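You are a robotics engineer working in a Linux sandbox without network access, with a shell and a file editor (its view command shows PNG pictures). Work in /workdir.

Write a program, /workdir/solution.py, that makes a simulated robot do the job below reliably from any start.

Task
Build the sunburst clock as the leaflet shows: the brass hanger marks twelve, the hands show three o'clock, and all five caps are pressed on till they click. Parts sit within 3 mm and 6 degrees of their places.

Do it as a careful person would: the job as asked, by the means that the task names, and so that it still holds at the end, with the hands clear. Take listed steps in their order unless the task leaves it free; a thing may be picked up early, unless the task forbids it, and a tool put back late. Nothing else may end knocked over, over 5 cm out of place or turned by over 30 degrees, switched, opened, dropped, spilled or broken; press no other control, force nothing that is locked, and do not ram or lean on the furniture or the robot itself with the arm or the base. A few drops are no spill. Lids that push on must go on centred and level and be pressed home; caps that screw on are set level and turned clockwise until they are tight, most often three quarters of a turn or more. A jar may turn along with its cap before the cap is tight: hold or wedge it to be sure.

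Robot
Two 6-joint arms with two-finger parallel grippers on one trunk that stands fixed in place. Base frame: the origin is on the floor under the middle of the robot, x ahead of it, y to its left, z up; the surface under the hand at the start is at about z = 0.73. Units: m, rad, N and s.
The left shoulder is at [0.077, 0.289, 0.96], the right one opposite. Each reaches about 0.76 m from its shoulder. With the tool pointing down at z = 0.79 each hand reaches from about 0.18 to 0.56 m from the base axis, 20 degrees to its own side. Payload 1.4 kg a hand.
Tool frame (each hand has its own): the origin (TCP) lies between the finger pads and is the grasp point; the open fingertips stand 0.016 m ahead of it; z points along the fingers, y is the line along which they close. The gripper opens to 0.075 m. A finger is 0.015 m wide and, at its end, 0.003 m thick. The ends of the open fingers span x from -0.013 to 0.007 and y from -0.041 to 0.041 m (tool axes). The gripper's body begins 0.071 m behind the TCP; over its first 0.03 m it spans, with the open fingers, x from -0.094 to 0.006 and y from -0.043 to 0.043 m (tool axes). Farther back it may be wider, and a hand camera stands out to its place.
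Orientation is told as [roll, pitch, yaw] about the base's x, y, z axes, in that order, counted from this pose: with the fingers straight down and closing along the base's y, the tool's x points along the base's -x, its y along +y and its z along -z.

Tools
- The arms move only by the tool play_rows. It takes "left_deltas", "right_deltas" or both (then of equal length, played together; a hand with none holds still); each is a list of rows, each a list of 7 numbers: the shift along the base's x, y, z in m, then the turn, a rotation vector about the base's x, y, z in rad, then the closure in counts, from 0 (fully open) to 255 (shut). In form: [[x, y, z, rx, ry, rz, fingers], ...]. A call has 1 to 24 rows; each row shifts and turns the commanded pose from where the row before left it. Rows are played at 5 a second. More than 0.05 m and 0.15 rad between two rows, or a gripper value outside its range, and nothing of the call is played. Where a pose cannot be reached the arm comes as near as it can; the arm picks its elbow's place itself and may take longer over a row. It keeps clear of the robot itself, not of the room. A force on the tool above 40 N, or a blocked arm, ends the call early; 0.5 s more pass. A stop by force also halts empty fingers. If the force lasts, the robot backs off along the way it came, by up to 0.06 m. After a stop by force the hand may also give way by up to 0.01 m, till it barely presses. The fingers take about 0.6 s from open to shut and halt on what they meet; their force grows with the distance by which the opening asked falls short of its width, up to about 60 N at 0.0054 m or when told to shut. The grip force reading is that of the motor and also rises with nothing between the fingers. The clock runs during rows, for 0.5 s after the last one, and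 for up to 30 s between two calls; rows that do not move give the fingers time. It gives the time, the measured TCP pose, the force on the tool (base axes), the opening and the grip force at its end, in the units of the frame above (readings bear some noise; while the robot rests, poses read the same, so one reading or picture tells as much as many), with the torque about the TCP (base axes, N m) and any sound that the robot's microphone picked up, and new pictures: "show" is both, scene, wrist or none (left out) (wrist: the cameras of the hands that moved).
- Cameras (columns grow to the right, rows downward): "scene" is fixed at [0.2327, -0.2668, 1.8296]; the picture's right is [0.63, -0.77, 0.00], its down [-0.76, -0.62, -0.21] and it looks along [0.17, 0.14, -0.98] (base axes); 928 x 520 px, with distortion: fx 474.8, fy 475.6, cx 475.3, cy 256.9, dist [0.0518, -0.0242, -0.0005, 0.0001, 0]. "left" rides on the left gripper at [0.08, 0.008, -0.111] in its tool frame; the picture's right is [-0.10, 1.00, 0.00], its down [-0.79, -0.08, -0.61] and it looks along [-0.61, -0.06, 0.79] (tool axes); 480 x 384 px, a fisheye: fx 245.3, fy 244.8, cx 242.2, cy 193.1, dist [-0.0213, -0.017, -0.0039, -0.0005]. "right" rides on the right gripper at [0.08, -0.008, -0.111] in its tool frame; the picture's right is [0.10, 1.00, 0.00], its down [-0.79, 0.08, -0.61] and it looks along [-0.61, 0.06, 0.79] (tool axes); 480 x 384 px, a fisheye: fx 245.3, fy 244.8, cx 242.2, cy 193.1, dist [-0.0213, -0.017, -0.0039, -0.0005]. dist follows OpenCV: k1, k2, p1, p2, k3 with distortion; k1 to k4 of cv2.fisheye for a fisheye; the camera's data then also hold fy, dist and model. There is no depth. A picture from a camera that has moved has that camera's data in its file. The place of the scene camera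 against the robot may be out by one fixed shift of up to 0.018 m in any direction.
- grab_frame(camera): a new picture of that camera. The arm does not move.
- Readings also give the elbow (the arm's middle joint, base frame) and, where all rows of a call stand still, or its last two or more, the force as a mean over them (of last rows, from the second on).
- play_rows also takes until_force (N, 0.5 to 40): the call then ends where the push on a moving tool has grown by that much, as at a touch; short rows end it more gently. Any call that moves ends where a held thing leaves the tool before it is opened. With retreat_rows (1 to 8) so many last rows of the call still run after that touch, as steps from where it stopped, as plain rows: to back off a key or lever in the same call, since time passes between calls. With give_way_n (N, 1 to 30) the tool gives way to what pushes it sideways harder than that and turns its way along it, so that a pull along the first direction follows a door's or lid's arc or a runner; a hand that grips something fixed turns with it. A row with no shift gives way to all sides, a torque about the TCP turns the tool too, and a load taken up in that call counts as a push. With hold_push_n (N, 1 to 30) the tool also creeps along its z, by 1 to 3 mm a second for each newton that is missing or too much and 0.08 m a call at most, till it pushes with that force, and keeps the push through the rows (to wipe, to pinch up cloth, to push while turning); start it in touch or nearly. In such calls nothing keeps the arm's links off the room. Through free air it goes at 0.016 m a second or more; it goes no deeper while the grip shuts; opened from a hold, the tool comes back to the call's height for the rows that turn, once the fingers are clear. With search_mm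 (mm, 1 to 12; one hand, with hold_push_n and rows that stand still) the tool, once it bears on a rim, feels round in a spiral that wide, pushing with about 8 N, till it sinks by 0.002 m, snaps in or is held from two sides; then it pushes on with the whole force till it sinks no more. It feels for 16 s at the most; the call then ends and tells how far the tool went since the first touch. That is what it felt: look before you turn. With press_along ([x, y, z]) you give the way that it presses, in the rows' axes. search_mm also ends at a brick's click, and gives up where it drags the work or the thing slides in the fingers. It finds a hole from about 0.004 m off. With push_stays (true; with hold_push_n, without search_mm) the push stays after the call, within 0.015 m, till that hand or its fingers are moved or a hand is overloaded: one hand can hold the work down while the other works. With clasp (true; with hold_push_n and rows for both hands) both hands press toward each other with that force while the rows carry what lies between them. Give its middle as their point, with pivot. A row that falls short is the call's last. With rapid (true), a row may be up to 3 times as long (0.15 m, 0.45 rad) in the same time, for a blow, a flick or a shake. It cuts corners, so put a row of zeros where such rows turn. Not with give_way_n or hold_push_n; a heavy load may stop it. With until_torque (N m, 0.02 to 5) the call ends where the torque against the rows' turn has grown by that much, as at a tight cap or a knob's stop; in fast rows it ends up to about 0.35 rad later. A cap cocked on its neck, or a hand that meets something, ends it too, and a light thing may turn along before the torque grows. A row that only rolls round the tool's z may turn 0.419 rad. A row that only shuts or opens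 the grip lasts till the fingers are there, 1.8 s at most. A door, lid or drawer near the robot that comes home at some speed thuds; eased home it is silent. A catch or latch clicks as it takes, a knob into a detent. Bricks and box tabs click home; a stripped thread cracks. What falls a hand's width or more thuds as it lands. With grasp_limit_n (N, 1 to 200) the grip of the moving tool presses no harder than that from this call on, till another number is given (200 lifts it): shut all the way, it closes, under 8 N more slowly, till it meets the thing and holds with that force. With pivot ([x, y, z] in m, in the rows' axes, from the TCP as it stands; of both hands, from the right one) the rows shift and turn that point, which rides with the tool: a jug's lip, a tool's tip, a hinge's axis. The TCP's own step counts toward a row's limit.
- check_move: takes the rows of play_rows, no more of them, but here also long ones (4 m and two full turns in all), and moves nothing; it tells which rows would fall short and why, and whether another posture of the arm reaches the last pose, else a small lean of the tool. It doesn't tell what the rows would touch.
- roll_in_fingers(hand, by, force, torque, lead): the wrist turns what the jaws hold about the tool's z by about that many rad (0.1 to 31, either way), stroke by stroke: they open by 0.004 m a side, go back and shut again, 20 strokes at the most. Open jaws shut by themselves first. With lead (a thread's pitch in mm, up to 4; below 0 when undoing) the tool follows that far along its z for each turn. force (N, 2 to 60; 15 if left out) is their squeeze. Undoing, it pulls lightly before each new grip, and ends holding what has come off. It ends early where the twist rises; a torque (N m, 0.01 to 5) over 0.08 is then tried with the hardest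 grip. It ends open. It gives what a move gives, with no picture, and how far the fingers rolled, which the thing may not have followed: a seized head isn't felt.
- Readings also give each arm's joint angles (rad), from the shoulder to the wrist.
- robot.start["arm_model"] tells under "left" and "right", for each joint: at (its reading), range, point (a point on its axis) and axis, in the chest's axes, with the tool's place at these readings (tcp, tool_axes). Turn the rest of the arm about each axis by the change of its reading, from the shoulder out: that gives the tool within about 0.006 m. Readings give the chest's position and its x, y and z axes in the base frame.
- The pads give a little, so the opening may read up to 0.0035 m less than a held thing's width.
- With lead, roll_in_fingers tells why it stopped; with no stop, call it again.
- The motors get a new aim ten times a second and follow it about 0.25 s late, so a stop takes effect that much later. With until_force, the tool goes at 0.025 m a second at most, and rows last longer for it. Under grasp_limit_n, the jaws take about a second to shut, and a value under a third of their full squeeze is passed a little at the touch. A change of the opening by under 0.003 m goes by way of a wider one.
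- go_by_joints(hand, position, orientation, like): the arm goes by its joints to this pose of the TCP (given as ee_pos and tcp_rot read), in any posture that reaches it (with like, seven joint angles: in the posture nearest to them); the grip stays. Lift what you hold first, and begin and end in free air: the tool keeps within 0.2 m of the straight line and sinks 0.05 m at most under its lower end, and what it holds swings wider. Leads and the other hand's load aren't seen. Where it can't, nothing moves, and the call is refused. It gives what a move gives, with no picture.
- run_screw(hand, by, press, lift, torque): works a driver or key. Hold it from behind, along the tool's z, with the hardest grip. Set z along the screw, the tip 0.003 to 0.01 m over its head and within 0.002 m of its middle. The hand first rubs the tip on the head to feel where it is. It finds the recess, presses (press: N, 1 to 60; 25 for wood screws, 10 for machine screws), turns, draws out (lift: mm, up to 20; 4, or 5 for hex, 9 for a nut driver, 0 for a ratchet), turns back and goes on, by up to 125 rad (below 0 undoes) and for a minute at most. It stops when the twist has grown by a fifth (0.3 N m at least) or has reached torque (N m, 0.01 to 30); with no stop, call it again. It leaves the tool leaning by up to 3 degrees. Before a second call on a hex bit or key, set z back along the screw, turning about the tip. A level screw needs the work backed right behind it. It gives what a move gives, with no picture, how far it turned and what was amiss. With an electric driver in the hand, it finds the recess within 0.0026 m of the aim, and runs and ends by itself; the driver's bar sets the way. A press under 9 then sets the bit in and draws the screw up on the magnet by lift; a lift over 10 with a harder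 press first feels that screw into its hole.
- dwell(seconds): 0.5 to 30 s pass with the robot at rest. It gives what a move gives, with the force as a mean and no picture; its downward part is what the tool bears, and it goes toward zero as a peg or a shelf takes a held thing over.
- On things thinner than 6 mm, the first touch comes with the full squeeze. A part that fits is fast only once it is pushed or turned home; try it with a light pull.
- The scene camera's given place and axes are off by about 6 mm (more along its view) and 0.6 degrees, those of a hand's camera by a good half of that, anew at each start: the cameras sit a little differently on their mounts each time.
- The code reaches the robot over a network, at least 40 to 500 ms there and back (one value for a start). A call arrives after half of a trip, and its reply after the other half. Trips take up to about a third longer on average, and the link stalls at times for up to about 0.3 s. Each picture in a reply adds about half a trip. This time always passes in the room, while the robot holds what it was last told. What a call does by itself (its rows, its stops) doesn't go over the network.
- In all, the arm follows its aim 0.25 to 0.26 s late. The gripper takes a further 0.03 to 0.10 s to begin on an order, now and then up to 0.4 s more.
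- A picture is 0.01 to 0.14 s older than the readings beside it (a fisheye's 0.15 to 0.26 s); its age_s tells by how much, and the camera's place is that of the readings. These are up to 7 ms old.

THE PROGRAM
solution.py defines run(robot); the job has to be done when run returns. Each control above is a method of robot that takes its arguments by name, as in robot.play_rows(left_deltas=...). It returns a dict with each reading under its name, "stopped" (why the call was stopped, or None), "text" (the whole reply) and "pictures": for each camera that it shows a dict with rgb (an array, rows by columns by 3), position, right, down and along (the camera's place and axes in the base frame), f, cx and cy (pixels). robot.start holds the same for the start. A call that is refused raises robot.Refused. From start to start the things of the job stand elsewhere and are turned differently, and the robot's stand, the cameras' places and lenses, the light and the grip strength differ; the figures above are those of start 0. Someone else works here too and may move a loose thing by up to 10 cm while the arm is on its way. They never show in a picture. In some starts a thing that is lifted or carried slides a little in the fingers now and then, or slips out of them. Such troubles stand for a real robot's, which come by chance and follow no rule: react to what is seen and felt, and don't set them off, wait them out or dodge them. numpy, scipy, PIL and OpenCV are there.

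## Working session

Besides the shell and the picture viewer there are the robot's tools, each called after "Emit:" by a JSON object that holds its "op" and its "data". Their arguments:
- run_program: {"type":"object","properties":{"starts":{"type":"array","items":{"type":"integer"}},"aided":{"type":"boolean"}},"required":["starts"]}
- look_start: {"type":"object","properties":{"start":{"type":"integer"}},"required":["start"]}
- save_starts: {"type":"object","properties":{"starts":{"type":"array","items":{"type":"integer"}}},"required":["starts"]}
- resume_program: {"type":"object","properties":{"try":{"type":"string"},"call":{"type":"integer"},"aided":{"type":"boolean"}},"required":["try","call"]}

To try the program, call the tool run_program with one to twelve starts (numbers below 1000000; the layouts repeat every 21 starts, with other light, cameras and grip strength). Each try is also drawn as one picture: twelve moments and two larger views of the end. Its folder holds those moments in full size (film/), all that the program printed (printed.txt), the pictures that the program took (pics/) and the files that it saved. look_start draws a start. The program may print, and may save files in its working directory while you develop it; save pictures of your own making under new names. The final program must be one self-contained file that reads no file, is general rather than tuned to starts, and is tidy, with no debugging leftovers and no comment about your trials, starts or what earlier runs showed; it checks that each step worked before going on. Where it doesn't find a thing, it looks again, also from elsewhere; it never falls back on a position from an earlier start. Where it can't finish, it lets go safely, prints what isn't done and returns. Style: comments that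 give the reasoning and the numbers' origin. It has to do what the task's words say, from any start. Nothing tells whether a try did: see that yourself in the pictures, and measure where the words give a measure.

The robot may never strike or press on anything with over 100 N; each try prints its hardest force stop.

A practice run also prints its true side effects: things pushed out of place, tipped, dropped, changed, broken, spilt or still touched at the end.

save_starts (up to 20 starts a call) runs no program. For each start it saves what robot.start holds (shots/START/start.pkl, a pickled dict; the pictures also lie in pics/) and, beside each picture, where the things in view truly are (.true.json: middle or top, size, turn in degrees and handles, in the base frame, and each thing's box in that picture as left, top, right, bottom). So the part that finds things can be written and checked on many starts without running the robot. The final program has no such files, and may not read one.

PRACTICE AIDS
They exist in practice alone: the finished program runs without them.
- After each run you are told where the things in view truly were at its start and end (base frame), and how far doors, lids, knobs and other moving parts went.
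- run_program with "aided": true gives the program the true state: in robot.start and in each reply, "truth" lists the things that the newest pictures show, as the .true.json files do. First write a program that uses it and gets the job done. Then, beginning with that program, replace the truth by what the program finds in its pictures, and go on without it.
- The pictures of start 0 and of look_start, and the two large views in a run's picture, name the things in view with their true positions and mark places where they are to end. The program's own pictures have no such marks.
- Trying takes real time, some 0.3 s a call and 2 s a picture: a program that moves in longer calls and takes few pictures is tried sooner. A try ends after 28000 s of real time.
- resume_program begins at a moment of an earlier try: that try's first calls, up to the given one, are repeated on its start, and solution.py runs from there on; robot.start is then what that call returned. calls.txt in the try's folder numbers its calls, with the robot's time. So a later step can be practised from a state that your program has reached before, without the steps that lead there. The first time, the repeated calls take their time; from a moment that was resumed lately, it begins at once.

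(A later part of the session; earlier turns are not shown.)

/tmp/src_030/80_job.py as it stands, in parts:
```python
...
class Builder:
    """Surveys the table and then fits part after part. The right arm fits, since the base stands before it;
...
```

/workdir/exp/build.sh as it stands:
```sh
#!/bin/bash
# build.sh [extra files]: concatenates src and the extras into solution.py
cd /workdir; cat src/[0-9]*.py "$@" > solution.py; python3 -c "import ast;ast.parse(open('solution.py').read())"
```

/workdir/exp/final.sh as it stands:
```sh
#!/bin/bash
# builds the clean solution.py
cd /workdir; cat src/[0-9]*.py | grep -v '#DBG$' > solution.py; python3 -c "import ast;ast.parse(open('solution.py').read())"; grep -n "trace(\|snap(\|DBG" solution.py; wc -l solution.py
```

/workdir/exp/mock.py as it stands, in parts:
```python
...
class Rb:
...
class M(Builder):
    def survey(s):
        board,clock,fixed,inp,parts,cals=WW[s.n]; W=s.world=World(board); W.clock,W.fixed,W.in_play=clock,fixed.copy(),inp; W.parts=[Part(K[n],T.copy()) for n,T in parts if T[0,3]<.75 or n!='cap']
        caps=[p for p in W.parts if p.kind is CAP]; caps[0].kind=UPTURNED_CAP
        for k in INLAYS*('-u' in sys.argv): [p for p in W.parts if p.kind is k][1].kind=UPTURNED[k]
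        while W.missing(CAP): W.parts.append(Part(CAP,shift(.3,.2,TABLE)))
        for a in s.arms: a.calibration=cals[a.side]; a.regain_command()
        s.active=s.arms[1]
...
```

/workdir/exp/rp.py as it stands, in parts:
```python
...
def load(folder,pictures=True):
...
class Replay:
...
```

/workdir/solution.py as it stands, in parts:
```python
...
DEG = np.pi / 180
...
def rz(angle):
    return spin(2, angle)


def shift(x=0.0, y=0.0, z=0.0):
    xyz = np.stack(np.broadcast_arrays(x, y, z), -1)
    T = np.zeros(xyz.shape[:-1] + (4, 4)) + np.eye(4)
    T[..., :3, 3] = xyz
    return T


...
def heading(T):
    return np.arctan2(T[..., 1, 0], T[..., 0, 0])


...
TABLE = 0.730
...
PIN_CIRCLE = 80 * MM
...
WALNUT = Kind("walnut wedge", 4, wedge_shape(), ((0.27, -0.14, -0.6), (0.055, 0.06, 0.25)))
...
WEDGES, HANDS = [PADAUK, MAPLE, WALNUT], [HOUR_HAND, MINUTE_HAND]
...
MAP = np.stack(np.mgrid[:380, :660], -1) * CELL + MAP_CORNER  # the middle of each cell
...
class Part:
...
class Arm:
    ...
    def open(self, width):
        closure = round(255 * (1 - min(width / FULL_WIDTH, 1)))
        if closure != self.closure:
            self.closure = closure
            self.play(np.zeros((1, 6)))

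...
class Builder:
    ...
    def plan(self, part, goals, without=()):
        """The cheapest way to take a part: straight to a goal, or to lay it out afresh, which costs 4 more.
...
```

View /tmp/a253.png

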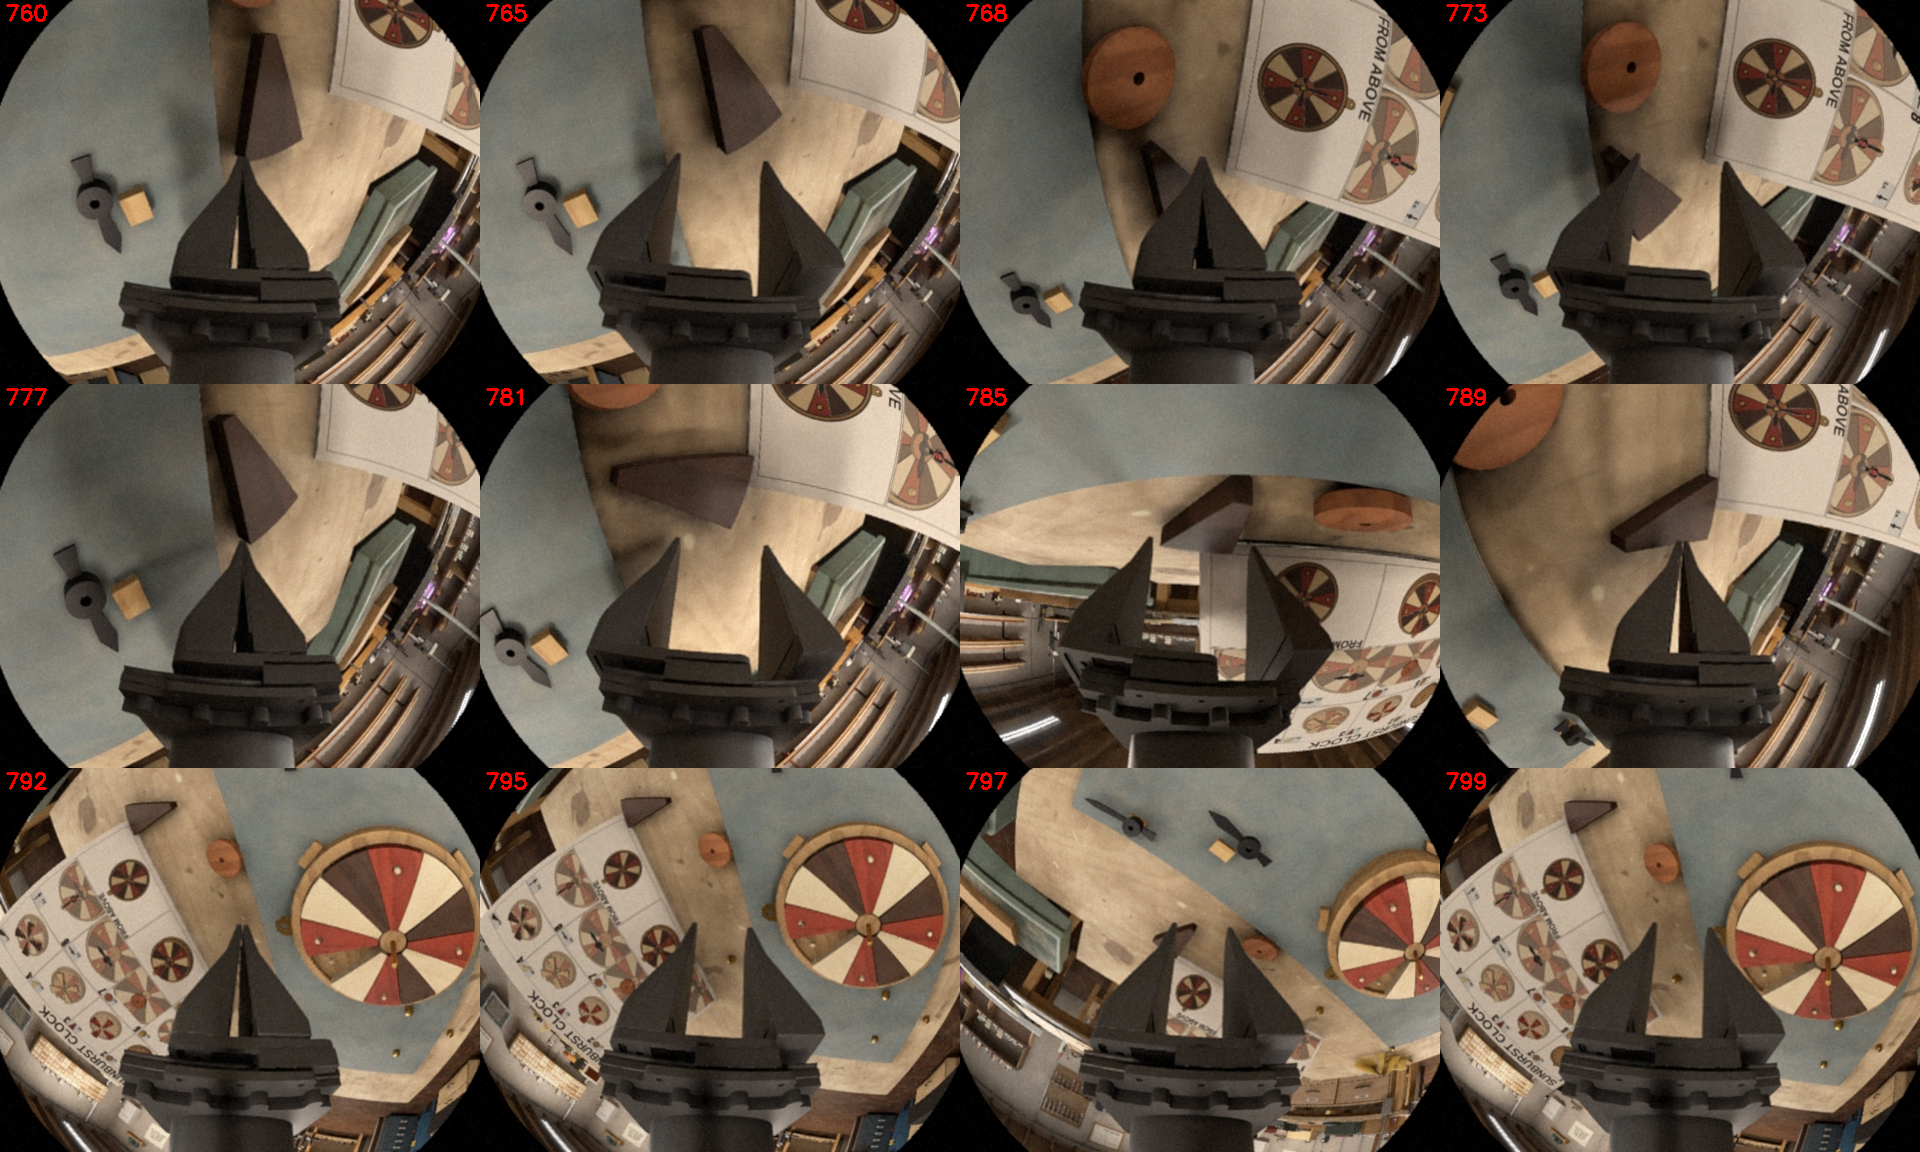

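```bash
cd /workdir && grep -n "class World" -A150 src/50_world.py | grep -v '#DBG$' | cut -d- -f2- | head -190
```

```text
167:class World:
    """What is known of the table top: the fixed things as a map of heights, and the parts."""

    def __init__(self, board):
        self.board = self.clock = board
        self.parts, self.former, self.seats = [], [], []
        self.block_bonus = dict.fromkeys(HANDS, 0.15)  # a hand is most likely on its block till it has been gripped
        local = apply(inverse(board), at_height(MAP.reshape(-1, 2), 0)).reshape(MAP.shape[:2] + (3,))
        self.board_depth, self.base_distance = board_depth(local), norm(local[..., :2])
        self.ground = np.where(self.board_depth > 0, BOARD_TOP, TABLE)
        for radius, height in ((BASE_RADIUS, RIM_TOP), (RIM_RADIUS, FLOOR)):
            self.ground[self.base_distance < radius] = BOARD_TOP + height
        self.fixed, self.in_play = self.ground.copy(), np.ones(MAP.shape[:2], bool)
        self.unexplained = ~self.in_play  # ground that doesn't look bare, though no part is known there
        self.landmarks = board_shape() + base_shape()

    def white(self, views):
        """The board's colour as one camera sees it; all tints are relative to it."""
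        colours, seen = mosaic(views, self.ground)
        return np.median(colours[seen & (self.board_depth > 0.01) & (self.base_distance > 0.14)], 0)

    def learn_surroundings(self, views):
        """Finds the table's outline, the leaflet, the cloth, and the hanger that marks twelve."""
        colours, seen = mosaic(views, self.ground)
        share = {name: value * seen for name, value in likeness(colours).items()}
        table = outline_of((share["table"] + share[MAPLE] > 0.5) | (self.board_depth > 0), 0.03)
        leaflet = outline_of((share["paper"] > 0.7) & (MAP[..., 0] > self.board[0, 3] + 0.2), 0.012)
        # The cloth has the colour of brass, but is wider than any cap.
        yellow = cv2.morphologyEx((share[CAP] > 0.4).astype(np.uint8), cv2.MORPH_CLOSE, disc(2 * MM))
        cloth = cv2.morphologyEx(cv2.morphologyEx(yellow, cv2.MORPH_OPEN, disc(10 * MM)), cv2.MORPH_CLOSE, disc(0.04)) > 0
        # The leaflet leans back by 32 degrees from its foot; 1.8 is a little steeper.
        self.fixed += np.minimum(1.8 * CELL * np.cumsum(leaflet, 0), 0.26) + 0.01 * leaflet + 0.03 * cloth
        for turn in np.arange(45, 360, 90) * DEG:
            paint(self.fixed, CLEAT, self.board @ rz(turn))
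        # The tall and short pins tell the clock's angle up to a quarter turn, and the hanger tells the quarter.
        pins, prior = pins_shape(), spread([0.7 * MM] * 3, [0.1 * DEG] * 2, 3 * DEG)
        nearest = sorted(views, key=lambda view: -len(view.outline(pins, self.board)[0]) / norm(view.pose[:3, 3] - self.board[:3, 3]))[:6]
        trials = [[fit_edges(view, pins, self.board @ rz(turn), prior, [(self.landmarks, self.board)]) for view in nearest]
                  for turn in np.arange(0, 90, 6) * DEG]
        fits = max(trials, key=lambda fits: np.average([fit.support for fit in fits], weights=[fit.count + 1 for fit in fits]))
        quarters = self.board @ rz(np.median([heading(inverse(self.board) @ fit.pose) for fit in fits]) + np.arange(4) * np.pi / 2)
        self.clock = quarters[share[CAP][cells(apply(quarters, at_height(circle(3 * MM, 8) + (0.126, 0), 0)))].sum(1).argmax()]
        self.landmarks += pins.moved(inverse(self.board) @ self.clock)
        for thing in [base_shape()] + [prism(circle(2.5 * MM, 8), FLOOR, SHORT_PIN if hour % 3 else TALL_PIN)
                                       .moved(hour_frame(hour) @ shift(PIN_CIRCLE)) for hour in range(12)]:
            paint(self.fixed, thing, self.clock)
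        hanger = norm(MAP - apply(self.clock, np.array([0.123, 0, 0]))[:2]) < 0.016
        self.in_play = table & ~leaflet & ~cloth & ~hanger & (self.board_depth > -0.3)
        wooden = share["table"] + share["base"] + share[MAPLE]
        plain = np.where(self.board_depth > 0, share["board"] * (colours[..., 1] < 1.25), wooden) > 0.3
        self.unexplained = cv2.morphologyEx((~plain & seen).astype(np.uint8), cv2.MORPH_OPEN, disc(4 * MM)) > 0

    def on_base(self, part):
        return self.base_distance[cells(part.middle)] < BASE_RADIUS

    def heights(self, without=()):
        heights = self.fixed.copy()
        for part in self.parts:
            if part not in without:
                paint(heights, part.kind.shape, part.pose)
        return heights

    def blockers(self, point, without=()):
        """What may hide something at a point."""
        return [(part.kind.shape, part.pose) for part in self.parts if part not in without
                and norm(part.middle - point) < 0.14] + [(self.landmarks, self.board)]

    def clearest(self, views, kind, pose):
        """The views, the best for seeing a part first."""
        def worth(view):
            outline = apply(pose, at_height(kind.footprint[::7], kind.height))
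            sight = view.pose[:3, 3] - pose[:3, 3]
            return view.shows(view.project(outline)).mean() ** 3 * sight[2] / norm(sight) ** 3
        return sorted(views, key=worth, reverse=True)

    def locate(self, kind, pose, view, sigma, without=()):
        """The part of a kind that lies near a pose, with a quality from 0 to 1: its edges' support, if its tint is right.
        Seen at a slant a top may gleam in any colour, so the tint counts little for a part that is known already."""
        distance = self.base_distance[cells(pose[:3, 3])]
        ground = self.ground if distance > 0.16 else self.heights(without)
        if kind.upright is CAP and distance > BASE_RADIUS:
            ground = np.minimum(self.ground, BOARD_TOP)  # it is too small to lean on the base
        blockers = self.blockers(pose[:3, 3], without)
        for sigma in (sigma, 1.5 * MM):
            # A cap is too small for its size in the picture to tell its height.
            prior = spread([sigma] * 2, (0.5 if kind.upright is CAP else 1.2) * MM,
                           [1.5 * DEG] * 2, 1e-4 if kind.is_round else sigma / kind.radius)
            poses = resting_poses(kind, pose, ground)
            starts = [(lying, 0) for lying in poses]
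            # On its pin a part lies lower than the map of heights allows; that is likelier than lying askew on top.
            starts += [(seat @ rz(heading(pose) - heading(seat)), 0.1) for other, seat in self.seats
                       if other is kind and norm(seat[:2, 3] - pose[:2, 3]) < 8 * MM]
            if kind in HANDS:
                starts += [(shift(*pose[:2, 3], self.ground[cells(pose[:3, 3])] + BLOCK) @ rz(heading(pose)), self.block_bonus[kind])]
            fits = [(fit_edges(view, kind.shape, lying, prior, blockers), bonus) for lying, bonus in starts]
            fit = max(fits, key=lambda item: item[0].support + item[1], default=[Fit(pose, prior, 0.0, 0)])[0]
            pose = fit.pose
        known = any(part in self.parts for part in without)
        quality = fit.support * np.clip((self.tinted(kind, pose, view) or 0) / 0.5, 0.8 * known, 1)
        # Of a black hand only the silhouette shows, which is three quarters of its edges.
        if kind in HANDS:
            quality *= 1.3
        # The table can be as pale as maple, and the board's edge and a shadow make half a wedge's outline.
        if kind.upright is MAPLE:
            quality *= np.clip(side_contrast(view, pose) / 0.12, 0.45, 1)
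        return Part(kind, pose, quality)

    def locate_askew(self, part, view):
        """A part that has fallen onto pins or other parts may lie at any tilt. So free a fit always scores a little higher."""
        kind, blockers, fits = part.kind, self.blockers(part.middle, [part]), []
        starts = [part.pose] + resting_poses(kind, part.pose, self.ground)[:1] + resting_poses(kind, part.pose, self.heights([part]))[:2]
        for pose in [shift(*step) @ start for start in starts for step in np.vstack([(0, 0), circle(8 * MM, 5)])]:
            for sigma in (4 * MM, 2 * MM):
                fit = fit_edges(view, kind.shape, pose, spread([sigma] * 3, [sigma / kind.radius] * 3), blockers)
                pose = fit.pose
            fits.append(fit)
        fit = max(fits, key=lambda fit: fit.support)
        return Part(kind, fit.pose, (fit.support - 0.09) * min((self.tinted(kind, fit.pose, view) or 0) / 0.5, 1))

    def relocate(self, part, view):
        """A known part as a view shows it. Its place is searched more widely, and its posture is checked."""
        found = [self.locate(part.kind, part.pose, view, 2.5 * MM, [part])]
        if found[0].quality < 0.62 and (found[0].quality > 0.15 or part in self.parts):
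            middle = shift(*part.middle)
            motions = [shift(*step) for step in circle(5 * MM, 5)]
            if found[0].quality < 0.4 and part in self.parts:
                motions += [shift(*step) for step in circle(11 * MM, 7)]
                motions += [middle @ rz(turn * DEG) @ inverse(middle) for turn in (-24, -12, 12, 24) if not part.kind.is_round]
            found += [self.locate(part.kind, motion @ part.pose, view, 2.5 * MM, [part]) for motion in motions]
        best = max(found, key=lambda seen: seen.quality - 8 * norm(seen.middle - part.middle))
        if best.quality < 0.55 and part.kind.upright in WEDGES + [ROSETTE] and (part in self.parts or self.on_base(part)):
            best = max(best, self.locate_askew(part, view), key=lambda seen: seen.quality)
        spot = apply(best.pose, np.r_[0, 0, WEDGE_THICK])
        is_in_view = view.shows(view.project(spot + at_height(circle(5 * MM, 8), 0))).all()
        if part.kind.upright in INLAYS and is_in_view and norm(view.pose[:3, 3] - spot) < 0.2:
            # From near by, the grain has a contrast of 3.5 at most, and a hole one of 9 or more.
            best.kind = UPTURNED[part.kind.upright] if hole_contrast(view, spot) > 5.5 else part.kind.upright
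        if part.kind.upright is CAP and best.quality > 0.3:
            centre = shift(*best.middle[:2], part.pose[2, 3]) @ rz(heading(part.pose))
            others = [(kind, turn) for kind in CAP.postures for turn in ([0] if kind.is_round else np.arange(8) * np.pi / 4)]
            found = [best] + [self.locate(kind, centre @ rz(turn), view, 1.5 * MM, [part]) for kind, turn in others]
            # An upturned cap's edges are faint, but its hole tells it. A cap rarely lies on its side, unless it was laid so.
            hole = max(hole_contrast(view, apply(seen.pose, np.r_[0, 0, CAP.height])) for seen in found[1:3])
            bonus = {CAP: 0.09 - 0.06 * part.doubted, UPTURNED_CAP: 0.13 + hole / 40, LYING_CAP: 0.16 * (part.kind is LYING_CAP)}
            best = max(found, key=lambda seen: seen.quality + bonus[seen.kind])
            # From afar or at a slant the postures look alike, so only a plain difference counts.
            sight = view.pose[:3, 3] - best.middle
            is_plain = best.quality > found[0].quality + 0.25 or best.kind is UPTURNED_CAP and hole > 8
```

```bash
cd /workdir && exp/build.sh exp/dbg.py >/dev/null 2>&1; cp solution.py /tmp/dbg_solution.py; cat exp/dv.py | head -30; cd exp && cat > stuck.py <<'E'
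import sys; sys.argv=sys.argv[:1]
from mock import *
np.set_printoptions(precision=1,suppress=True)
def make(n):
    r=Rb(rp.load(f'/workdir/runs/007_start{n}')[0][2]); B=M(r); B.n=n; B.robot=r; r.B=B; B.survey(); return B
if __name__=='__main__':
    B=make(1); W=B.world
    for p in W.parts: print(p.kind.name,p.middle*1e3,heading(p.pose)/DEG)
    W.parts=[p for p in W.parts if p.kind not in WEDGES]
    print(WALNUT.middle, WALNUT.footprint.min(0), WALNUT.footprint.max(0))
    lf=(W.fixed-W.ground>0.005)&(MAP[...,0]>0.68)&(MAP[...,1]<0.2); P=MAP[lf]; print('leaflet',P.min(0),P.max(0))
    for x in (0.69,0.70,0.71,0.72,0.733,0.75):
      for y in (-0.368,-0.39,-0.41):
        p=Part(WALNUT,shift(x,y,TABLE)@rz(-6*DEG)@shift(PIN_CIRCLE-0.058)); W.parts.append(p)
        pl=B.plan(p,[]); print(x,y,p.middle*1e3,'risk',pl.risk); W.parts.remove(p)
E
time OMP_NUM_THREADS=1 python3 stuck.py; cd ..; exp/final.sh; cmp solution.py /tmp/solution_030.py
```

```text
import sys,os; sys.path[:0]=['/workdir','/workdir/exp']
from solution import *
import rp,pickle,time
np.set_printoptions(precision=2,suppress=True,linewidth=190)
def reading(d,side):
    r=d[side+'_tcp_rot']; return shift(*d[side+'_ee_pos'])@rz(r[2])@ry(r[1])@rx(r[0])@DOWN
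def campose(p):
    u,_,vt=np.linalg.svd(np.array([p['right'],p['down'],p['along']],float).T); T=shift(*p['position']); T[:3,:3]=u@vt; return T
def draw(view,items,sc=3,mask=True,blockers=(),gamma=1):
    im=cv2.resize(np.ascontiguousarray(view.rgb[:,:,::-1]),None,fx=sc,fy=sc,interpolation=cv2.INTER_CUBIC)
    if gamma!=1: im=(255*(im/255.)**gamma).astype(np.uint8)
    if mask:
        m=cv2.resize(view.free.astype(np.uint8),None,fx=sc,fy=sc,interpolation=cv2.INTER_NEAREST)
        im[m!=cv2.erode(m,np.ones((3,3)))]=(255,0,255)
    for sh,T in items:
        for u in view.outline(sh,T,blockers)[1]: cv2.circle(im,tuple(np.round(((u+.5)*sc-.5)*8).astype(int).tolist()),7,(0,255,0),-1,cv2.LINE_AA,3)
    return im
def crop(im,view,point,half,sc):
    u=(view.project(np.array(point))*sc).astype(int); im=cv2.copyMakeBorder(im,half,half,half,half,0); u=np.clip(u,0,[im.shape[1]-2*half,im.shape[0]-2*half])
    return im[u[1]:u[1]+2*half,u[0]:u[0]+2*half].copy()
def sheet(name,ims,cols):
    ims=list(ims)
    while len(ims)%cols: ims.append(ims[0]*0)
    cv2.imwrite('/workdir/view/'+name+'.png',np.vstack([np.hstack(ims[i:i+cols]) for i in range(0,len(ims),cols)]))
def label(im,t):
    cv2.putText(im,str(t),(4,14),0,.5,(0,0,0),3); cv2.putText(im,str(t),(4,14),0,.5,(0,255,255),1); return im
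LM=board_shape()+base_shape()+pins_shape()
np.set_printoptions(precision=2,suppress=True,linewidth=190)
def views(folder,side='right',n0=6):
    L=rp.load('/workdir/runs/'+folder); st=L[0][2]
2175 solution.pyTraceback (most recent call last):
  File "/workdir/exp/stuck.py", line 7, in <module>
    B=make(1); W=B.world
  File "/workdir/exp/stuck.py", line 5, in make
    r=Rb(rp.load(f'/workdir/runs/007_start{n}')[0][2]); B=M(r); B.n=n; B.robot=r; r.B=B; B.survey(); return B
         ~~~~~~~^^^^^^^^^^^^^^^^^^^^^^^^^^^^^^^
  File "/workdir/exp/rp.py", line 3, in load
    L=[]; f=open(folder+'/log.pkl','rb')
            ~~~~^^^^^^^^^^^^^^^^^^^^^^^^
FileNotFoundError: [Errno 2] No such file or directory: '/workdir/runs/007_start1/log.pkl'

real	0m0.603s
user	0m0.360s
sys	0m0.138s
```

```bash
cd /workdir && mkdir -p /tmp/dev && cp /tmp/dbg_solution.py /tmp/dev/solution.py && ls runs/*_start{1,22,211,232}/log.pkl 2>/dev/null; ls -d runs/007*; cd exp; python3 -c "
import sys; sys.path[:0]=['/workdir']
import solution, pickle
print(list(pickle.load(open('worlds.pkl','rb'))))"; cat rp.py; grep -n "worlds.pkl" *.py | head; grep -n "def views" -A14 dv.py
```

```text
runs/005_start1/log.pkl
runs/012_start1/log.pkl
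runs/019_start1/log.pkl
runs/024_start211/log.pkl
runs/025_start232/log.pkl
runs/026_start1/log.pkl
runs/007_start10
runs/007_start12
runs/007_start16
runs/007_start18
runs/007_start19
runs/007_start2
runs/007_start4
runs/007_start5
runs/007_start7
[2, 4, 5, 7, 10, 12, 16, 18, 19]
import pickle,glob,cv2,numpy as np,os
def load(folder,pictures=True):
    L=[]; f=open(folder+'/log.pkl','rb')
    while True:
        try: L.append(pickle.load(f))
        except EOFError: break
    if pictures:
        files=sorted(glob.glob(folder+'/pics/*.png')); by={}
        for n in files:
            im=cv2.imread(n)[:,:,::-1].copy(); by[int(im.sum())]=(im,n)
        for _,_,r in L:
            if isinstance(r,dict):
                for p in r['pictures'].values(): p['rgb'],p['file']=by.get(p['rgb'],(None,None))
    return L
class End(BaseException): pass
class Replay:
    class Refused(Exception): pass
    def __init__(s,folder):
        s.L=load(folder); s.start=s.L[0][2]; s.calls=0; s.truth=s.start.get('truth'); s.clock=0
    def __getattr__(s,name):
        def call(**kw):
            s.calls+=1
            if s.calls>=len(s.L): raise End('log ends')
            n,k,r=s.L[s.calls]
            if n!=name or ('show' in k)!=('show' in kw): raise End(f'call {s.calls}: {name} {list(kw)} but log has {n} {list(k)}')
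            if isinstance(r,str): raise s.Refused(r)
            s.truth=r.get('truth') or s.truth; s.clock=r.get('clock',s.clock)
            return r
        return call
d3.py:22:pickle.dump(WW,open('worlds.pkl','wb'))
fz.py:2:WW=pickle.load(open('worlds.pkl','rb'))
mock.py:3:WW=pickle.load(open('worlds.pkl','rb')); K={k.name:k for k in KINDS+CAP.postures}
p1.py:2:WW=pickle.load(open('worlds.pkl','rb')); K={k.name:k for k in KINDS}; t=time.process_time(); TB={k:grasp_table(k) for k in KINDS}; print([len(g.cost) for g in TB.values()],time.process_time()-t)
p3.py:2:WW=pickle.load(open('worlds.pkl','rb')); K={k.name:k for k in KINDS}; TB={k:grasp_table(k) for k in KINDS}
29:def views(folder,side='right',n0=6):
30-    L=rp.load('/workdir/runs/'+folder); st=L[0][2]
31-    class Rb: start=st
32-    R=Arm(Rb,side); cal=R.calibration; V=[]; last=st; way=np.zeros(6); prev=R.q
33-    for i,(n,k,r) in enumerate(L):
34-        if isinstance(r,str): continue
35-        if n=='grab_frame':
36-            if side not in r['pictures']: continue
37-            v=View(r['pictures'][side],R.q,R.width); v.i=i; v.way=way; V.append(v); v.truth=r.get('truth')
38-        elif side+'_ee_pos' in r: R.take(r); way=np.clip(way+(R.q-prev)/(.12*DEG),-1,1); prev=R.q
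39-    cal.learn_mount(V[:n0])
40-    for v in V: v.mask_gripper(cal.mount)
41-    s=int(folder.split('start')[-1])%21; d={10:(0,-.1),12:(0,-.05),18:(-.05,-.1)}.get(s,(0,0)); board=shift(.463+d[0],-.19+d[1],BOARD_TOP)
42-    rough_calibration(cal,V[:n0],board)
43-    for p in range(2):
```

```bash
cd /workdir/exp && cat d3.py; sed -i "s#sys.path\[:0\]=\['/workdir','/workdir/exp'\]#sys.path[:0]=['/tmp/dev','/workdir/exp']#" dv.py; head -2 dv.py; cat dbg.py | head -50; cat build.sh
```

```text
from dv import *
OUT=pickle.load(open('c1.pkl','rb')); SH={10:(0,-.1),12:(0,-.05),18:(-.05,-.1)}; WW={}
for s in OUT:
    o=OUT[s]; W=World(o['board']); VV=[]; t=time.process_time()
    for side in('right','left'):
        V=o[side][1]; VV+=V
        for v in V: v.white=1
        w=W.white(V)
        for v in V: v.white=w
    W.learn_surroundings(VV); W.search(VV,.35); txt='%d t%.0f'%(s,time.process_time()-t)
    M=shift(.463,-.19,BOARD_TOP)@shift(*SH.get(s,(0,0)))@inverse(W.board)
    for k in KINDS:
        txt+=' |'+k.name[:2]
        for p in W.parts:
            if p.kind.upright is not k: continue
            c=apply(M@p.pose,np.array([{HOUR_HAND:.013,MINUTE_HAND:.0225}.get(k,-.022*(k in WEDGES)),0,k.height/2])); T=[t for t in o['truth'] if k.name.split()[0] in t['name'] and norm(c-t['centre'])<.012]
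            txt+=" %s%d"%(p.kind.name[0] if k is CAP else "" if T else "?",p.quality*100)
            if T and k is not CAP:
                e=norm(c-T[0]['centre'])*1e3; dy=0 if k.is_round else wrap(heading(M@p.pose)-T[0]['yaw']*DEG)/DEG; dt=slope(p.pose)/DEG-T[0]['tilt']%180
                if e>2.5 or abs(dy)>2 or abs(dt)>3: txt+='(%.0f,%.0f,%.0f)'%(e,dy,dt)
    print(txt); WW[s]=(W.board,W.clock,W.fixed,W.in_play,[(p.kind.name,p.pose) for p in W.parts],{side:o[side][0] for side in('right','left')})
pickle.dump(WW,open('worlds.pkl','wb'))
import sys,os; sys.path[:0]=['/tmp/dev','/workdir/exp']
from solution import *


# ---- development only
import os,sys
np.set_printoptions(precision=1,suppress=True,linewidth=200)
LOGF=open('log.txt','w') if '_start' in os.getcwd() else None
STATE={}
SC=np.r_[[1e3]*3,[1/DEG]*3]
def trace(*a):
    r=STATE.get('robot')
    if LOGF or STATE.get('loud'): print(*(['%d|%d'%(r.calls,r.clock)] if r else []),*[round(float(x),2) if isinstance(x,(float,np.floating)) else x for x in a],file=LOGF or sys.stdout,flush=True)
def snap(view,name,items=(),point=None,half=100,sc=3):
    if not LOGF: return
    im=cv2.resize(np.ascontiguousarray(view.rgb[:,:,::-1]),None,fx=sc,fy=sc,interpolation=cv2.INTER_CUBIC)
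    for sh,T,bl in items:
        for u in view.outline(sh,T,bl)[1]: cv2.circle(im,tuple(np.round(((u+.5)*sc-.5)*8).astype(int).tolist()),6,(0,255,0),-1,cv2.LINE_AA,3)
    u=np.clip((view.project(np.array(point))*sc).astype(int),half*sc,[im.shape[1]-half*sc,im.shape[0]-half*sc]); h=half*sc
    os.makedirs('s',exist_ok=True); cv2.imwrite('s/%04d_%s.jpg'%(STATE['robot'].calls,name),im[u[1]-h:u[1]+h,u[0]-h:u[0]+h])


def wrap(angle, period=2 * np.pi):
    return (angle + period / 2) % period - period / 2


def slope(T):
    """Angle between the z axis of T and the vertical."""
    return np.arccos(np.clip(T[..., 2, 2], -1, 1))


#!/bin/bash
# build.sh [extra files]: concatenates src and the extras into solution.py
cd /workdir; cat src/[0-9]*.py "$@" > solution.py; python3 -c "import ast;ast.parse(open('solution.py').read())"
```

```bash
cd /workdir/exp && cat > w1.py <<'E'
from dv import *
WW=pickle.load(open('worlds.pkl','rb'))
r=rp.Replay('/workdir/runs/026_start1'); B=Builder(r)
try: B.survey()
except rp.End as e: print('END',e)
W=B.world
WW[1]=(W.board,W.clock,W.fixed,W.in_play,[(p.kind.name,p.pose) for p in W.parts],{a.side:a.calibration for a in B.arms})
pickle.dump(WW,open('worlds.pkl','wb')); print(W.board[:3,3],len(W.parts))
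E
time OMP_NUM_THREADS=1 python3 w1.py; sed -i "s#runs/007_start{n}#runs/007_start2#" stuck.py; time OMP_NUM_THREADS=1 python3 stuck.py
```

```text
[ 0.46 -0.19  0.74] 20
padauk wedge [ 705.4 -489.5  735.9] 25.733677210896495
walnut wedge [ 663.4 -368.8  735.7] -86.57159769850203
padauk wedge [420.6 239.1 742.1] -71.0487295378971
maple wedge [ 510.  -591.7  744.3] 33.63099470594725
upturned cap [413.8 -38.8 744.9] -0.00030322290313361045
minute hand [ 596.8 -497.4  749.5] -90.594300232357
padauk wedge [ 368.4 -448.1  744.4] 179.9513141043418
walnut wedge [515.7  32.2 745.4] -57.19038411899341
walnut wedge [365.9  16.5 745.3] -88.10879896141616
maple wedge [ 311.  -526.4  743.2] -171.2215896363317
walnut wedge [ 386.5 -364.3  744.9] 1.0382010100242491
maple wedge [534.4 254.1 740.9] 65.53702454735333
padauk wedge [302.6 -90.4 739.8] 84.30773690368235
hour hand [ 565.3 -405.   749.2] -90.98067239403996
cap [682.7 -80.6 735.9] 0.0012390028047627648
maple wedge [702.  124.8 736.7] -34.03494517706046
cap [306.   31.7 735.8] -0.003524168660750183
rosette [ 647.9 -275.6  738.1] 0.08767816553913525
cap [614.9 204.2 744.9] -0.0035586410424100056
cap [403.9  97.2 744.9] -0.001935593963549647
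[-0. -0.] [-0.1 -0. ] [0. 0.]
leaflet [ 0.7 -0.4] [0.9 0.1]
0.69 -0.368 [ 699.3 -369.   736.5] risk 6.001296409948325
0.69 -0.39 [ 699.3 -391.   736.5] risk 6.810995522560475
0.69 -0.41 [ 699.3 -411.   736.5] risk 8.583917153291308
0.7 -0.368 [ 709.3 -369.   736.5] risk 10.256059238773826
0.7 -0.39 [ 709.3 -391.   736.5] risk inf
0.7 -0.41 [ 709.3 -411.   736.5] risk inf
0.71 -0.368 [ 719.3 -369.   736.5] risk inf
0.71 -0.39 [ 719.3 -391.   736.5] risk inf
0.71 -0.41 [ 719.3 -411.   736.5] risk inf
0.72 -0.368 [ 729.3 -369.   736.5] risk inf
0.72 -0.39 [ 729.3 -391.   736.5] risk inf
0.72 -0.41 [ 729.3 -411.   736.5] risk inf
0.733 -0.368 [ 742.3 -369.   736.5] risk inf
0.733 -0.39 [ 742.3 -391.   736.5] risk inf
0.733 -0.41 [ 742.3 -411.   736.5] risk inf
0.75 -0.368 [ 759.3 -369.   736.5] risk inf
0.75 -0.39 [ 759.3 -391.   736.5] risk inf
0.75 -0.41 [ 759.3 -411.   736.5] risk inf
real	0m12.216s
user	0m11.922s
sys	0m0.198s

real	0m2.324s
user	0m2.227s
sys	0m0.084s
```

```bash
cd /workdir && grep -v '#DBG$' src/60_arm.py | sed -n 1,215p; grep -n "class Kind" -A45 src/35_models.py; cat exp/rec.py
```

```text
# ---------------------------------------------------------------- moving an arm

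FULL_WIDTH = 75 * MM
TIP = shift(MM, 0, FINGER_TIP)  # the middle of the fingertips in the tool's frame


class Trouble(Exception):
    """A step didn't work; the job goes on from a fresh look."""


class Arm:
    """One arm. Poses are true ones, as far as the calibration knows them; `q` are joint angles as read."""

    # A joint only starts once its command leads it by this much, so every move is commanded that much further.
    STICTION = np.array([0.25, 0.8, 0.5, 0.35, 0.3, 0.4]) * DEG
    # Half the play between each motor, where the angle is read, and its link.
    BACKLASH = np.array([0.165, 0.03, 0.02, 0.04, 0.06, 0.03]) * DEG
    STIFFNESS = np.array([75, 75, 70, 12, 9, 9])  # N m / rad, from pressing on the board

    def __init__(self, robot, side):
        self.robot, self.side = robot, side
        self.chain = Chain(robot.start, side)
        self.q, self.snapped = None, False
        self.take(robot.start)
        picture = robot.start["pictures"][side]
        camera = shift(*picture["position"])
        camera[:3, :3] = Rotation.from_matrix(np.c_[picture["right"], picture["down"], picture["along"]]).as_matrix()
        self.calibration = Calibration(self.chain, inverse(self.reading) @ camera)
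        self.command, self.strain, self.closure, self.white = None, np.zeros(6), 0, 1
        self.forget_place()

    def forget_place(self):
        self.correction = np.eye(4)  # what the last picture adds to the calibration near this place
        self.leads = np.outer((-1, 1), self.STICTION)  # backwards and forwards; they change with the posture

    def take(self, reply):
        roll, pitch, yaw = reply[self.side + "_tcp_rot"]
        self.reading = shift(*reply[self.side + "_ee_pos"]) @ rz(yaw) @ ry(pitch) @ rx(roll) @ DOWN
        motors = self.chain.joints(self.reading)
        self.q = motors if self.q is None else np.clip(self.q, motors - self.BACKLASH, motors + self.BACKLASH)
        self.width = reply[self.side + "_width"]
        self.reply = reply
        # A cap snaps as it goes home and pops as it comes off.
        sounds = str(reply.get("heard"))
        home, off = max(sounds.rfind("snap"), sounds.rfind("click")), sounds.rfind("pop")
        self.snapped = self.snapped if home == off else home > off

    @property
    def pose(self):
        return self.correction @ self.calibration.tool(self.q)

    def joints(self, T):
        return self.calibration.joints(inverse(self.correction) @ T)

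    def play(self, rows, **options):
        """Plays steps of the commanded pose with the present closure."""
        # A row may be 0.05 m and 0.15 rad long at most.
        pieces = (np.maximum(norm(rows[:, :3]) / 0.049, norm(rows[:, 3:]) / 0.149) + 1).astype(int)
        # The robot keeps four decimals of a row; what is rounded off goes into the next one, or the command would drift.
        rows = np.diff(np.cumsum(np.repeat(rows / pieces[:, None], pieces, 0), 0).round(4), axis=0, prepend=0)
        rows = np.c_[rows, np.full(len(rows), self.closure)]
        for first in range(0, len(rows), 24):
            self.take(self.robot.play_rows(**{self.side + "_deltas": rows[first:first + 24].tolist()}, **options))
            if self.reply["stopped"] or "out of reach" in self.reply["text"]:
                self.command, self.strain = None, np.zeros(6)
                raise Trouble(f"the {self.side} arm: {self.reply['stopped'] or 'out of reach'}")
            for row in rows[first:first + 24] if self.command is not None else ():
                self.command = nudge(self.command, row[:6])

    def regain_command(self):
        """After a stop the commanded pose is unknown; a move by joints to where the tool is sets it anew."""
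        if self.command is None:
            # With the elbow nearly straight such a move may end centimetres off, so the tool is lifted and drawn in first.
            if self.q[2] < 0.6:
                inward = unit(self.chain.root[:2] - self.reading[:2, 3])
                with suppress(Trouble):
                    self.play(np.c_[np.outer((0, 0, 1, 1, 1), inward), np.ones(5) / 2, np.zeros((5, 3))] * 0.012)
            self.command = self.reading
            turn = Rotation.from_matrix((self.reading @ inverse(DOWN))[:3, :3]).as_euler("xyz")
            with suppress(self.robot.Refused):
                self.take(self.robot.go_by_joints(hand=self.side, position=self.reading[:3, 3].tolist(), orientation=turn.tolist(),
                                                  like=list(self.reply[self.side + "_joint angles"])))
                if self.reply["stopped"]:
                    self.command = self.reading

    def commands_along(self, path, speed):
        """Joint commands that carry the joints along a dense path, easing in and out, with the lead that stiction needs."""
        poses = self.chain.pose(path)
        steps = difference(poses[1:], poses[:-1])
        # A radian counts as 0.2 m, which makes the row's two limits come at about the same speed.
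        length = np.r_[0, np.cumsum(np.maximum(norm(steps[:, :3]), 0.2 * norm(steps[:, 3:])) + 1e-9)]
        count = int(np.ceil(5 * length[-1] / speed)) + (2 if length[-1] > 4 * MM else 0)
        pace = np.minimum(np.minimum(np.arange(count) + 1, count - np.arange(count)), 3)
        places = length[-1] * np.cumsum(pace) / pace.sum()
        now, before = (np.stack([np.interp(at, length, joint) for joint in path.T], -1) for at in (places, places - 0.02))
        return now + self.lead(np.clip((now - before) / (0.04 * DEG), -1, 1))

    def lead(self, way):
        """How far each joint's command has to be ahead of its link to go backwards (-1), stay (0) or go forwards (1)."""
        return self.leads.mean(0) + way * ((self.leads[1] - self.leads[0]) / 2 + self.BACKLASH)

    def send(self, commands):
        poses = np.concatenate([[self.reading if self.command is None else self.command], self.chain.pose(commands)])
        self.play(difference(poses[1:], poses[:-1]))

    def follow(self, *paths, speed=0.14):
        """Goes along joint paths, one after the other."""
        commands = np.vstack([self.commands_along(path, speed) for path in paths])
        self.send(np.vstack([commands, commands[-1]]))

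    def jacobian(self, q):
        """The fingertips' shift and turn per radian, a row for each joint."""
        return difference(self.calibration.tool(q + 1e-6 * np.eye(6)) @ TIP, self.calibration.tool(q) @ TIP) * 1e6

    def line(self, start, end):
        """The joint path on which the fingertips go straight."""
        step = difference(end @ TIP, start @ TIP)
        return self.joints(np.array([nudge(start @ TIP, part * step) for part in np.linspace(0, 1, 16)]) @ inverse(TIP))

    def move(self, target, speed=0.06, force=(0, 0, 0)):
        """Goes straight to a pose. To push with a force there, each joint is commanded on by its torque over its stiffness."""
        path = self.line(self.pose, target)
        if norm(difference(self.correction @ self.calibration.tool(path[-1]), target)[:3]) > 8 * MM or self.chain.margin(path[-1]) < -0.3:
            raise Trouble(f"the {self.side} arm can't get there")
        before, self.strain = self.strain, self.jacobian(path[-1])[:, :3] @ force / self.STIFFNESS
        self.follow(path + np.linspace(before, self.strain, len(path)), speed=speed)

    def miss(self, target):
        return difference(target @ TIP, self.pose @ TIP)[:3]

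    def step(self, target, in_free_air=True):
        """A move of millimetres. Each joint that moves lands about 0.1 degrees off, so as few are moved as will do,
        with a degree of turn counted like a millimetre. In free air their leads are learnt from where they land."""
        weights = np.repeat([1 / MM, 1 / DEG], 3)
        jacobian, error = self.jacobian(self.q) * weights, difference(target @ TIP, self.pose @ TIP) * weights
        chosen = np.array(list(product((0, 1), repeat=6)))[1:]
        turns = chosen * (np.linalg.pinv(jacobian.T * chosen[:, None]) @ error)
        turn = turns[np.argmin(norm(turns @ jacobian - error) ** 2 + chosen @ (0.1 * DEG * norm(jacobian)) ** 2)]
        if abs(turn).max() > 4 * DEG:
            return self.move(target, 0.04)
        way, aim, motors = np.sign(turn), self.q + turn, self.chain.joints(self.reading)
        first = motors + self.lead(way) - way * (self.BACKLASH + 0.15 * DEG)
        last = np.where(way, aim + self.lead(way), first)
        self.strain = np.zeros(6)
        # At the end the leads are taken back, so that the joints rest in the middle of their stiction.
        self.send(np.vstack([np.linspace(first, last, 4), last, last, last - self.lead(way) + self.lead(0) + way * self.BACKLASH]))
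        if in_free_air:
            stuck = abs(self.chain.joints(self.reading) - motors) < 0.05 * DEG
            short = np.where(stuck, way * np.maximum(abs(turn), 0.15 * DEG), 0.5 * (aim - self.q)).clip(-0.25 * DEG, 0.25 * DEG)
            self.leads += short * abs(way) * (0.7 + 0.3 * np.outer((-1, 1), way))
            self.leads = self.leads.clip(*(np.outer((-1, 1), self.STICTION) + limit * DEG for limit in (-0.6, 0.6)))

    def settle(self, target, across, up, tries=4):
        """Steps on till the fingertips are near enough across and in height."""
        for left in range(tries, -1, -1):
            miss = self.miss(target)
            if norm(miss[:2]) < across and abs(miss[2]) < up:
                return True
            if left:
                self.step(target)
        return False

    def raised(self, T, z):
        """The pose T lifted to the height z, and drawn towards the shoulder as far as the arm's reach asks."""
        inward = np.arange(0, 0.15, 0.003)[:, None] * unit(self.chain.root[:2] - T[:2, 3])
        poses = shift(*inward.T, max(z - T[2, 3], 0)) @ T
        return poses[np.argmax(np.minimum(self.chain.margin(self.joints(poses)), 0.015))]

    def open(self, width):
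        closure = round(255 * (1 - min(width / FULL_WIDTH, 1)))
        if closure != self.closure:
            self.closure = closure
            self.play(np.zeros((1, 6)))

    def grip(self, force, least_width=0.0):
        # The leads are taken back first, or the joints would creep on by millimetres as the fingers shake them.
        self.send(self.chain.joints(self.reading)[None] + self.lead(0))
        self.closure = round(255 * (1 - least_width / FULL_WIDTH))
        self.play(np.zeros((2, 6)), grasp_limit_n=force)

    def holds(self, width):
        """True if the fingers have halted on something that may be a part of this width."""
        return self.width > max(0.45 * width, FULL_WIDTH * (1 - self.closure / 255) + MM)

    def photograph(self):
        view = View(self.robot.grab_frame(camera=self.side)["pictures"][self.side], self.q, self.width)
        view.mask_gripper(self.calibration.mount)
        self.calibration.predict(view)
        view.white = self.white
        return view
57:class Kind:
58-    """A kind of part in one posture. Its tint is that of its top against the board's, with the tint's spread:
59-    log red/green, log blue/green and log brightness. `upright` is the same part the right way up, and
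60-    `crown` the direction in which that one's top points here."""
61-
62-    def __init__(self, name, count, shape, tint, is_round=False, upright=None, crown=(0, 0, 1)):
63-        self.name, self.count, self.shape, self.tint, self.is_round = name, count, shape, tint, is_round
64-        self.upright, self.crown, self.postures = upright or self, np.array(crown), []
65-        self.upright.postures.append(self)
66-        self.corners = np.vstack(shape.solids)
67-        self.height = self.corners[:, 2].max()
68-        grid = np.mgrid[-72:73:1.5, -30:31:1.5].reshape(2, -1).T * MM
69-        self.footprint = grid[shape.top(grid) > 0]
70-        self.tops = np.c_[self.footprint, shape.top(self.footprint)]
71-        self.middle = np.average(self.footprint, 0, self.tops[:, 2])
72-        self.radius = norm(self.footprint - self.middle).max()
73-
74-
75-PADAUK = Kind("padauk wedge", 4, wedge_shape() + bore(3, WEDGE_THICK / MM), ((0.70, -0.16, -0.5), (0.1, 0.06, 0.35)))
76-MAPLE = Kind("maple wedge", 4, wedge_shape(), ((0.10, -0.13, 0.47), (0.035, 0.04, 0.14)))
77-WALNUT = Kind("walnut wedge", 4, wedge_shape(), ((0.27, -0.14, -0.6), (0.055, 0.06, 0.25)))
78-ROSETTE = Kind("rosette", 1, lathe([(25, 1), (25, 8.2)], 48, 3 * MM) + bore(3.1, 8.2),
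79-               ((0.44, -0.34, -0.2), (0.05, 0.06, 0.2)), is_round=True)
80-HOUR_HAND = Kind("hour hand", 1, hand_shape(36, 6.5, 52), ((0.06, 0.03, -0.85), (0.05, 0.06, 0.3)))
81-MINUTE_HAND = Kind("minute hand", 1, hand_shape(54, 4.5, 71), HOUR_HAND.tint)
82-CAP = Kind("cap", 5, lathe([(7.3, 0), (7.3, 8.5), (5, 10.7), (0.5, 11.8)], 20, 1.5 * MM),
83-           ((0.31, -0.72, -0.45), (0.09, 0.2, 0.4)), is_round=True)
84-UPTURNED_CAP = Kind("upturned cap", 0, CAP.shape.moved(shift(z=CAP.height) @ ry(np.pi)) + bore(3, CAP.height / MM),
85-                    CAP.tint, is_round=True, upright=CAP, crown=(0, 0, -1))
86-LYING_CAP = Kind("lying cap", 0, CAP.shape.moved(shift(-CAP.height / 2, 0, 7.3 * MM) @ ry(np.pi / 2)),
87-                 CAP.tint, upright=CAP, crown=(1, 0, 0))
88-WEDGES, HANDS = [PADAUK, MAPLE, WALNUT], [HOUR_HAND, MINUTE_HAND]
89-INLAYS = [MAPLE, WALNUT]  # they go onto short pins, between wedges that are in their places
90-# An inlay's hole is blind, so one that has fallen on its face has to be turned over.
91-UPTURNED = {kind: Kind("upturned " + kind.name, 0, kind.shape, kind.tint, upright=kind, crown=(0, 0, -1)) for kind in INLAYS}
92-KINDS = WEDGES + [ROSETTE] + HANDS + [CAP]
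93-BLOCK = 7 * MM  # the hands are delivered on blocks of this height
94-CLEAT = prism(rectangle((0.112, -0.017), (0.124, 0.017)), 0, 8 * MM)  # they hold the base on the board's diagonals
95-
96-
97-def board_shape():
98-    edges = prism(rectangle(BOARD_LOW, BOARD_HIGH), TABLE - BOARD_TOP, 0, 10 * MM).edges
99-    return Shape(edges[edges[:, 2] > -MM], [])
100-
101-
102-# A finger in the tool's frame, in mm: z, front edge x, inner face and outer face y (from the opening's edge).


# ---- development only: records every call and reply so that a run can be replayed offline
class Recorder:
    def __init__(self, robot):
        import pickle
        self._robot, self._file, self._dump = robot, open('log.pkl', 'wb'), pickle.dump
        self.Refused, self.start = robot.Refused, robot.start
        self.truth = robot.start.get('truth'); self.calls = 0; self.clock = 0
        self._save('start', {}, robot.start)

    def _save(self, name, kw, reply):
        if isinstance(reply, dict):
            reply = dict(reply)
            reply['pictures'] = {k: dict(p, rgb=int(p['rgb'].sum())) for k, p in (reply.get('pictures') or {}).items()}
        self._dump((name, kw, reply), self._file); self._file.flush()

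    def __getattr__(self, name):
        def call(**kw):
            self.calls += 1
            try:
                reply = getattr(self._robot, name)(**kw)
            except self.Refused as e:
                self._save(name, kw, str(e)); raise
            self._save(name, kw, reply)
            self.truth = reply.get('truth') or self.truth; self.clock = reply.get('clock', self.clock)
            return reply
        return call


_run = run


def run(robot):
    import time
    cv2.setNumThreads(1)
    try:
        STATE['robot']=Recorder(robot); _run(STATE['robot'])
    except SystemExit as e:
        print("cut off", e)
    finally:
        print('cpu %.0f' % time.process_time())
```

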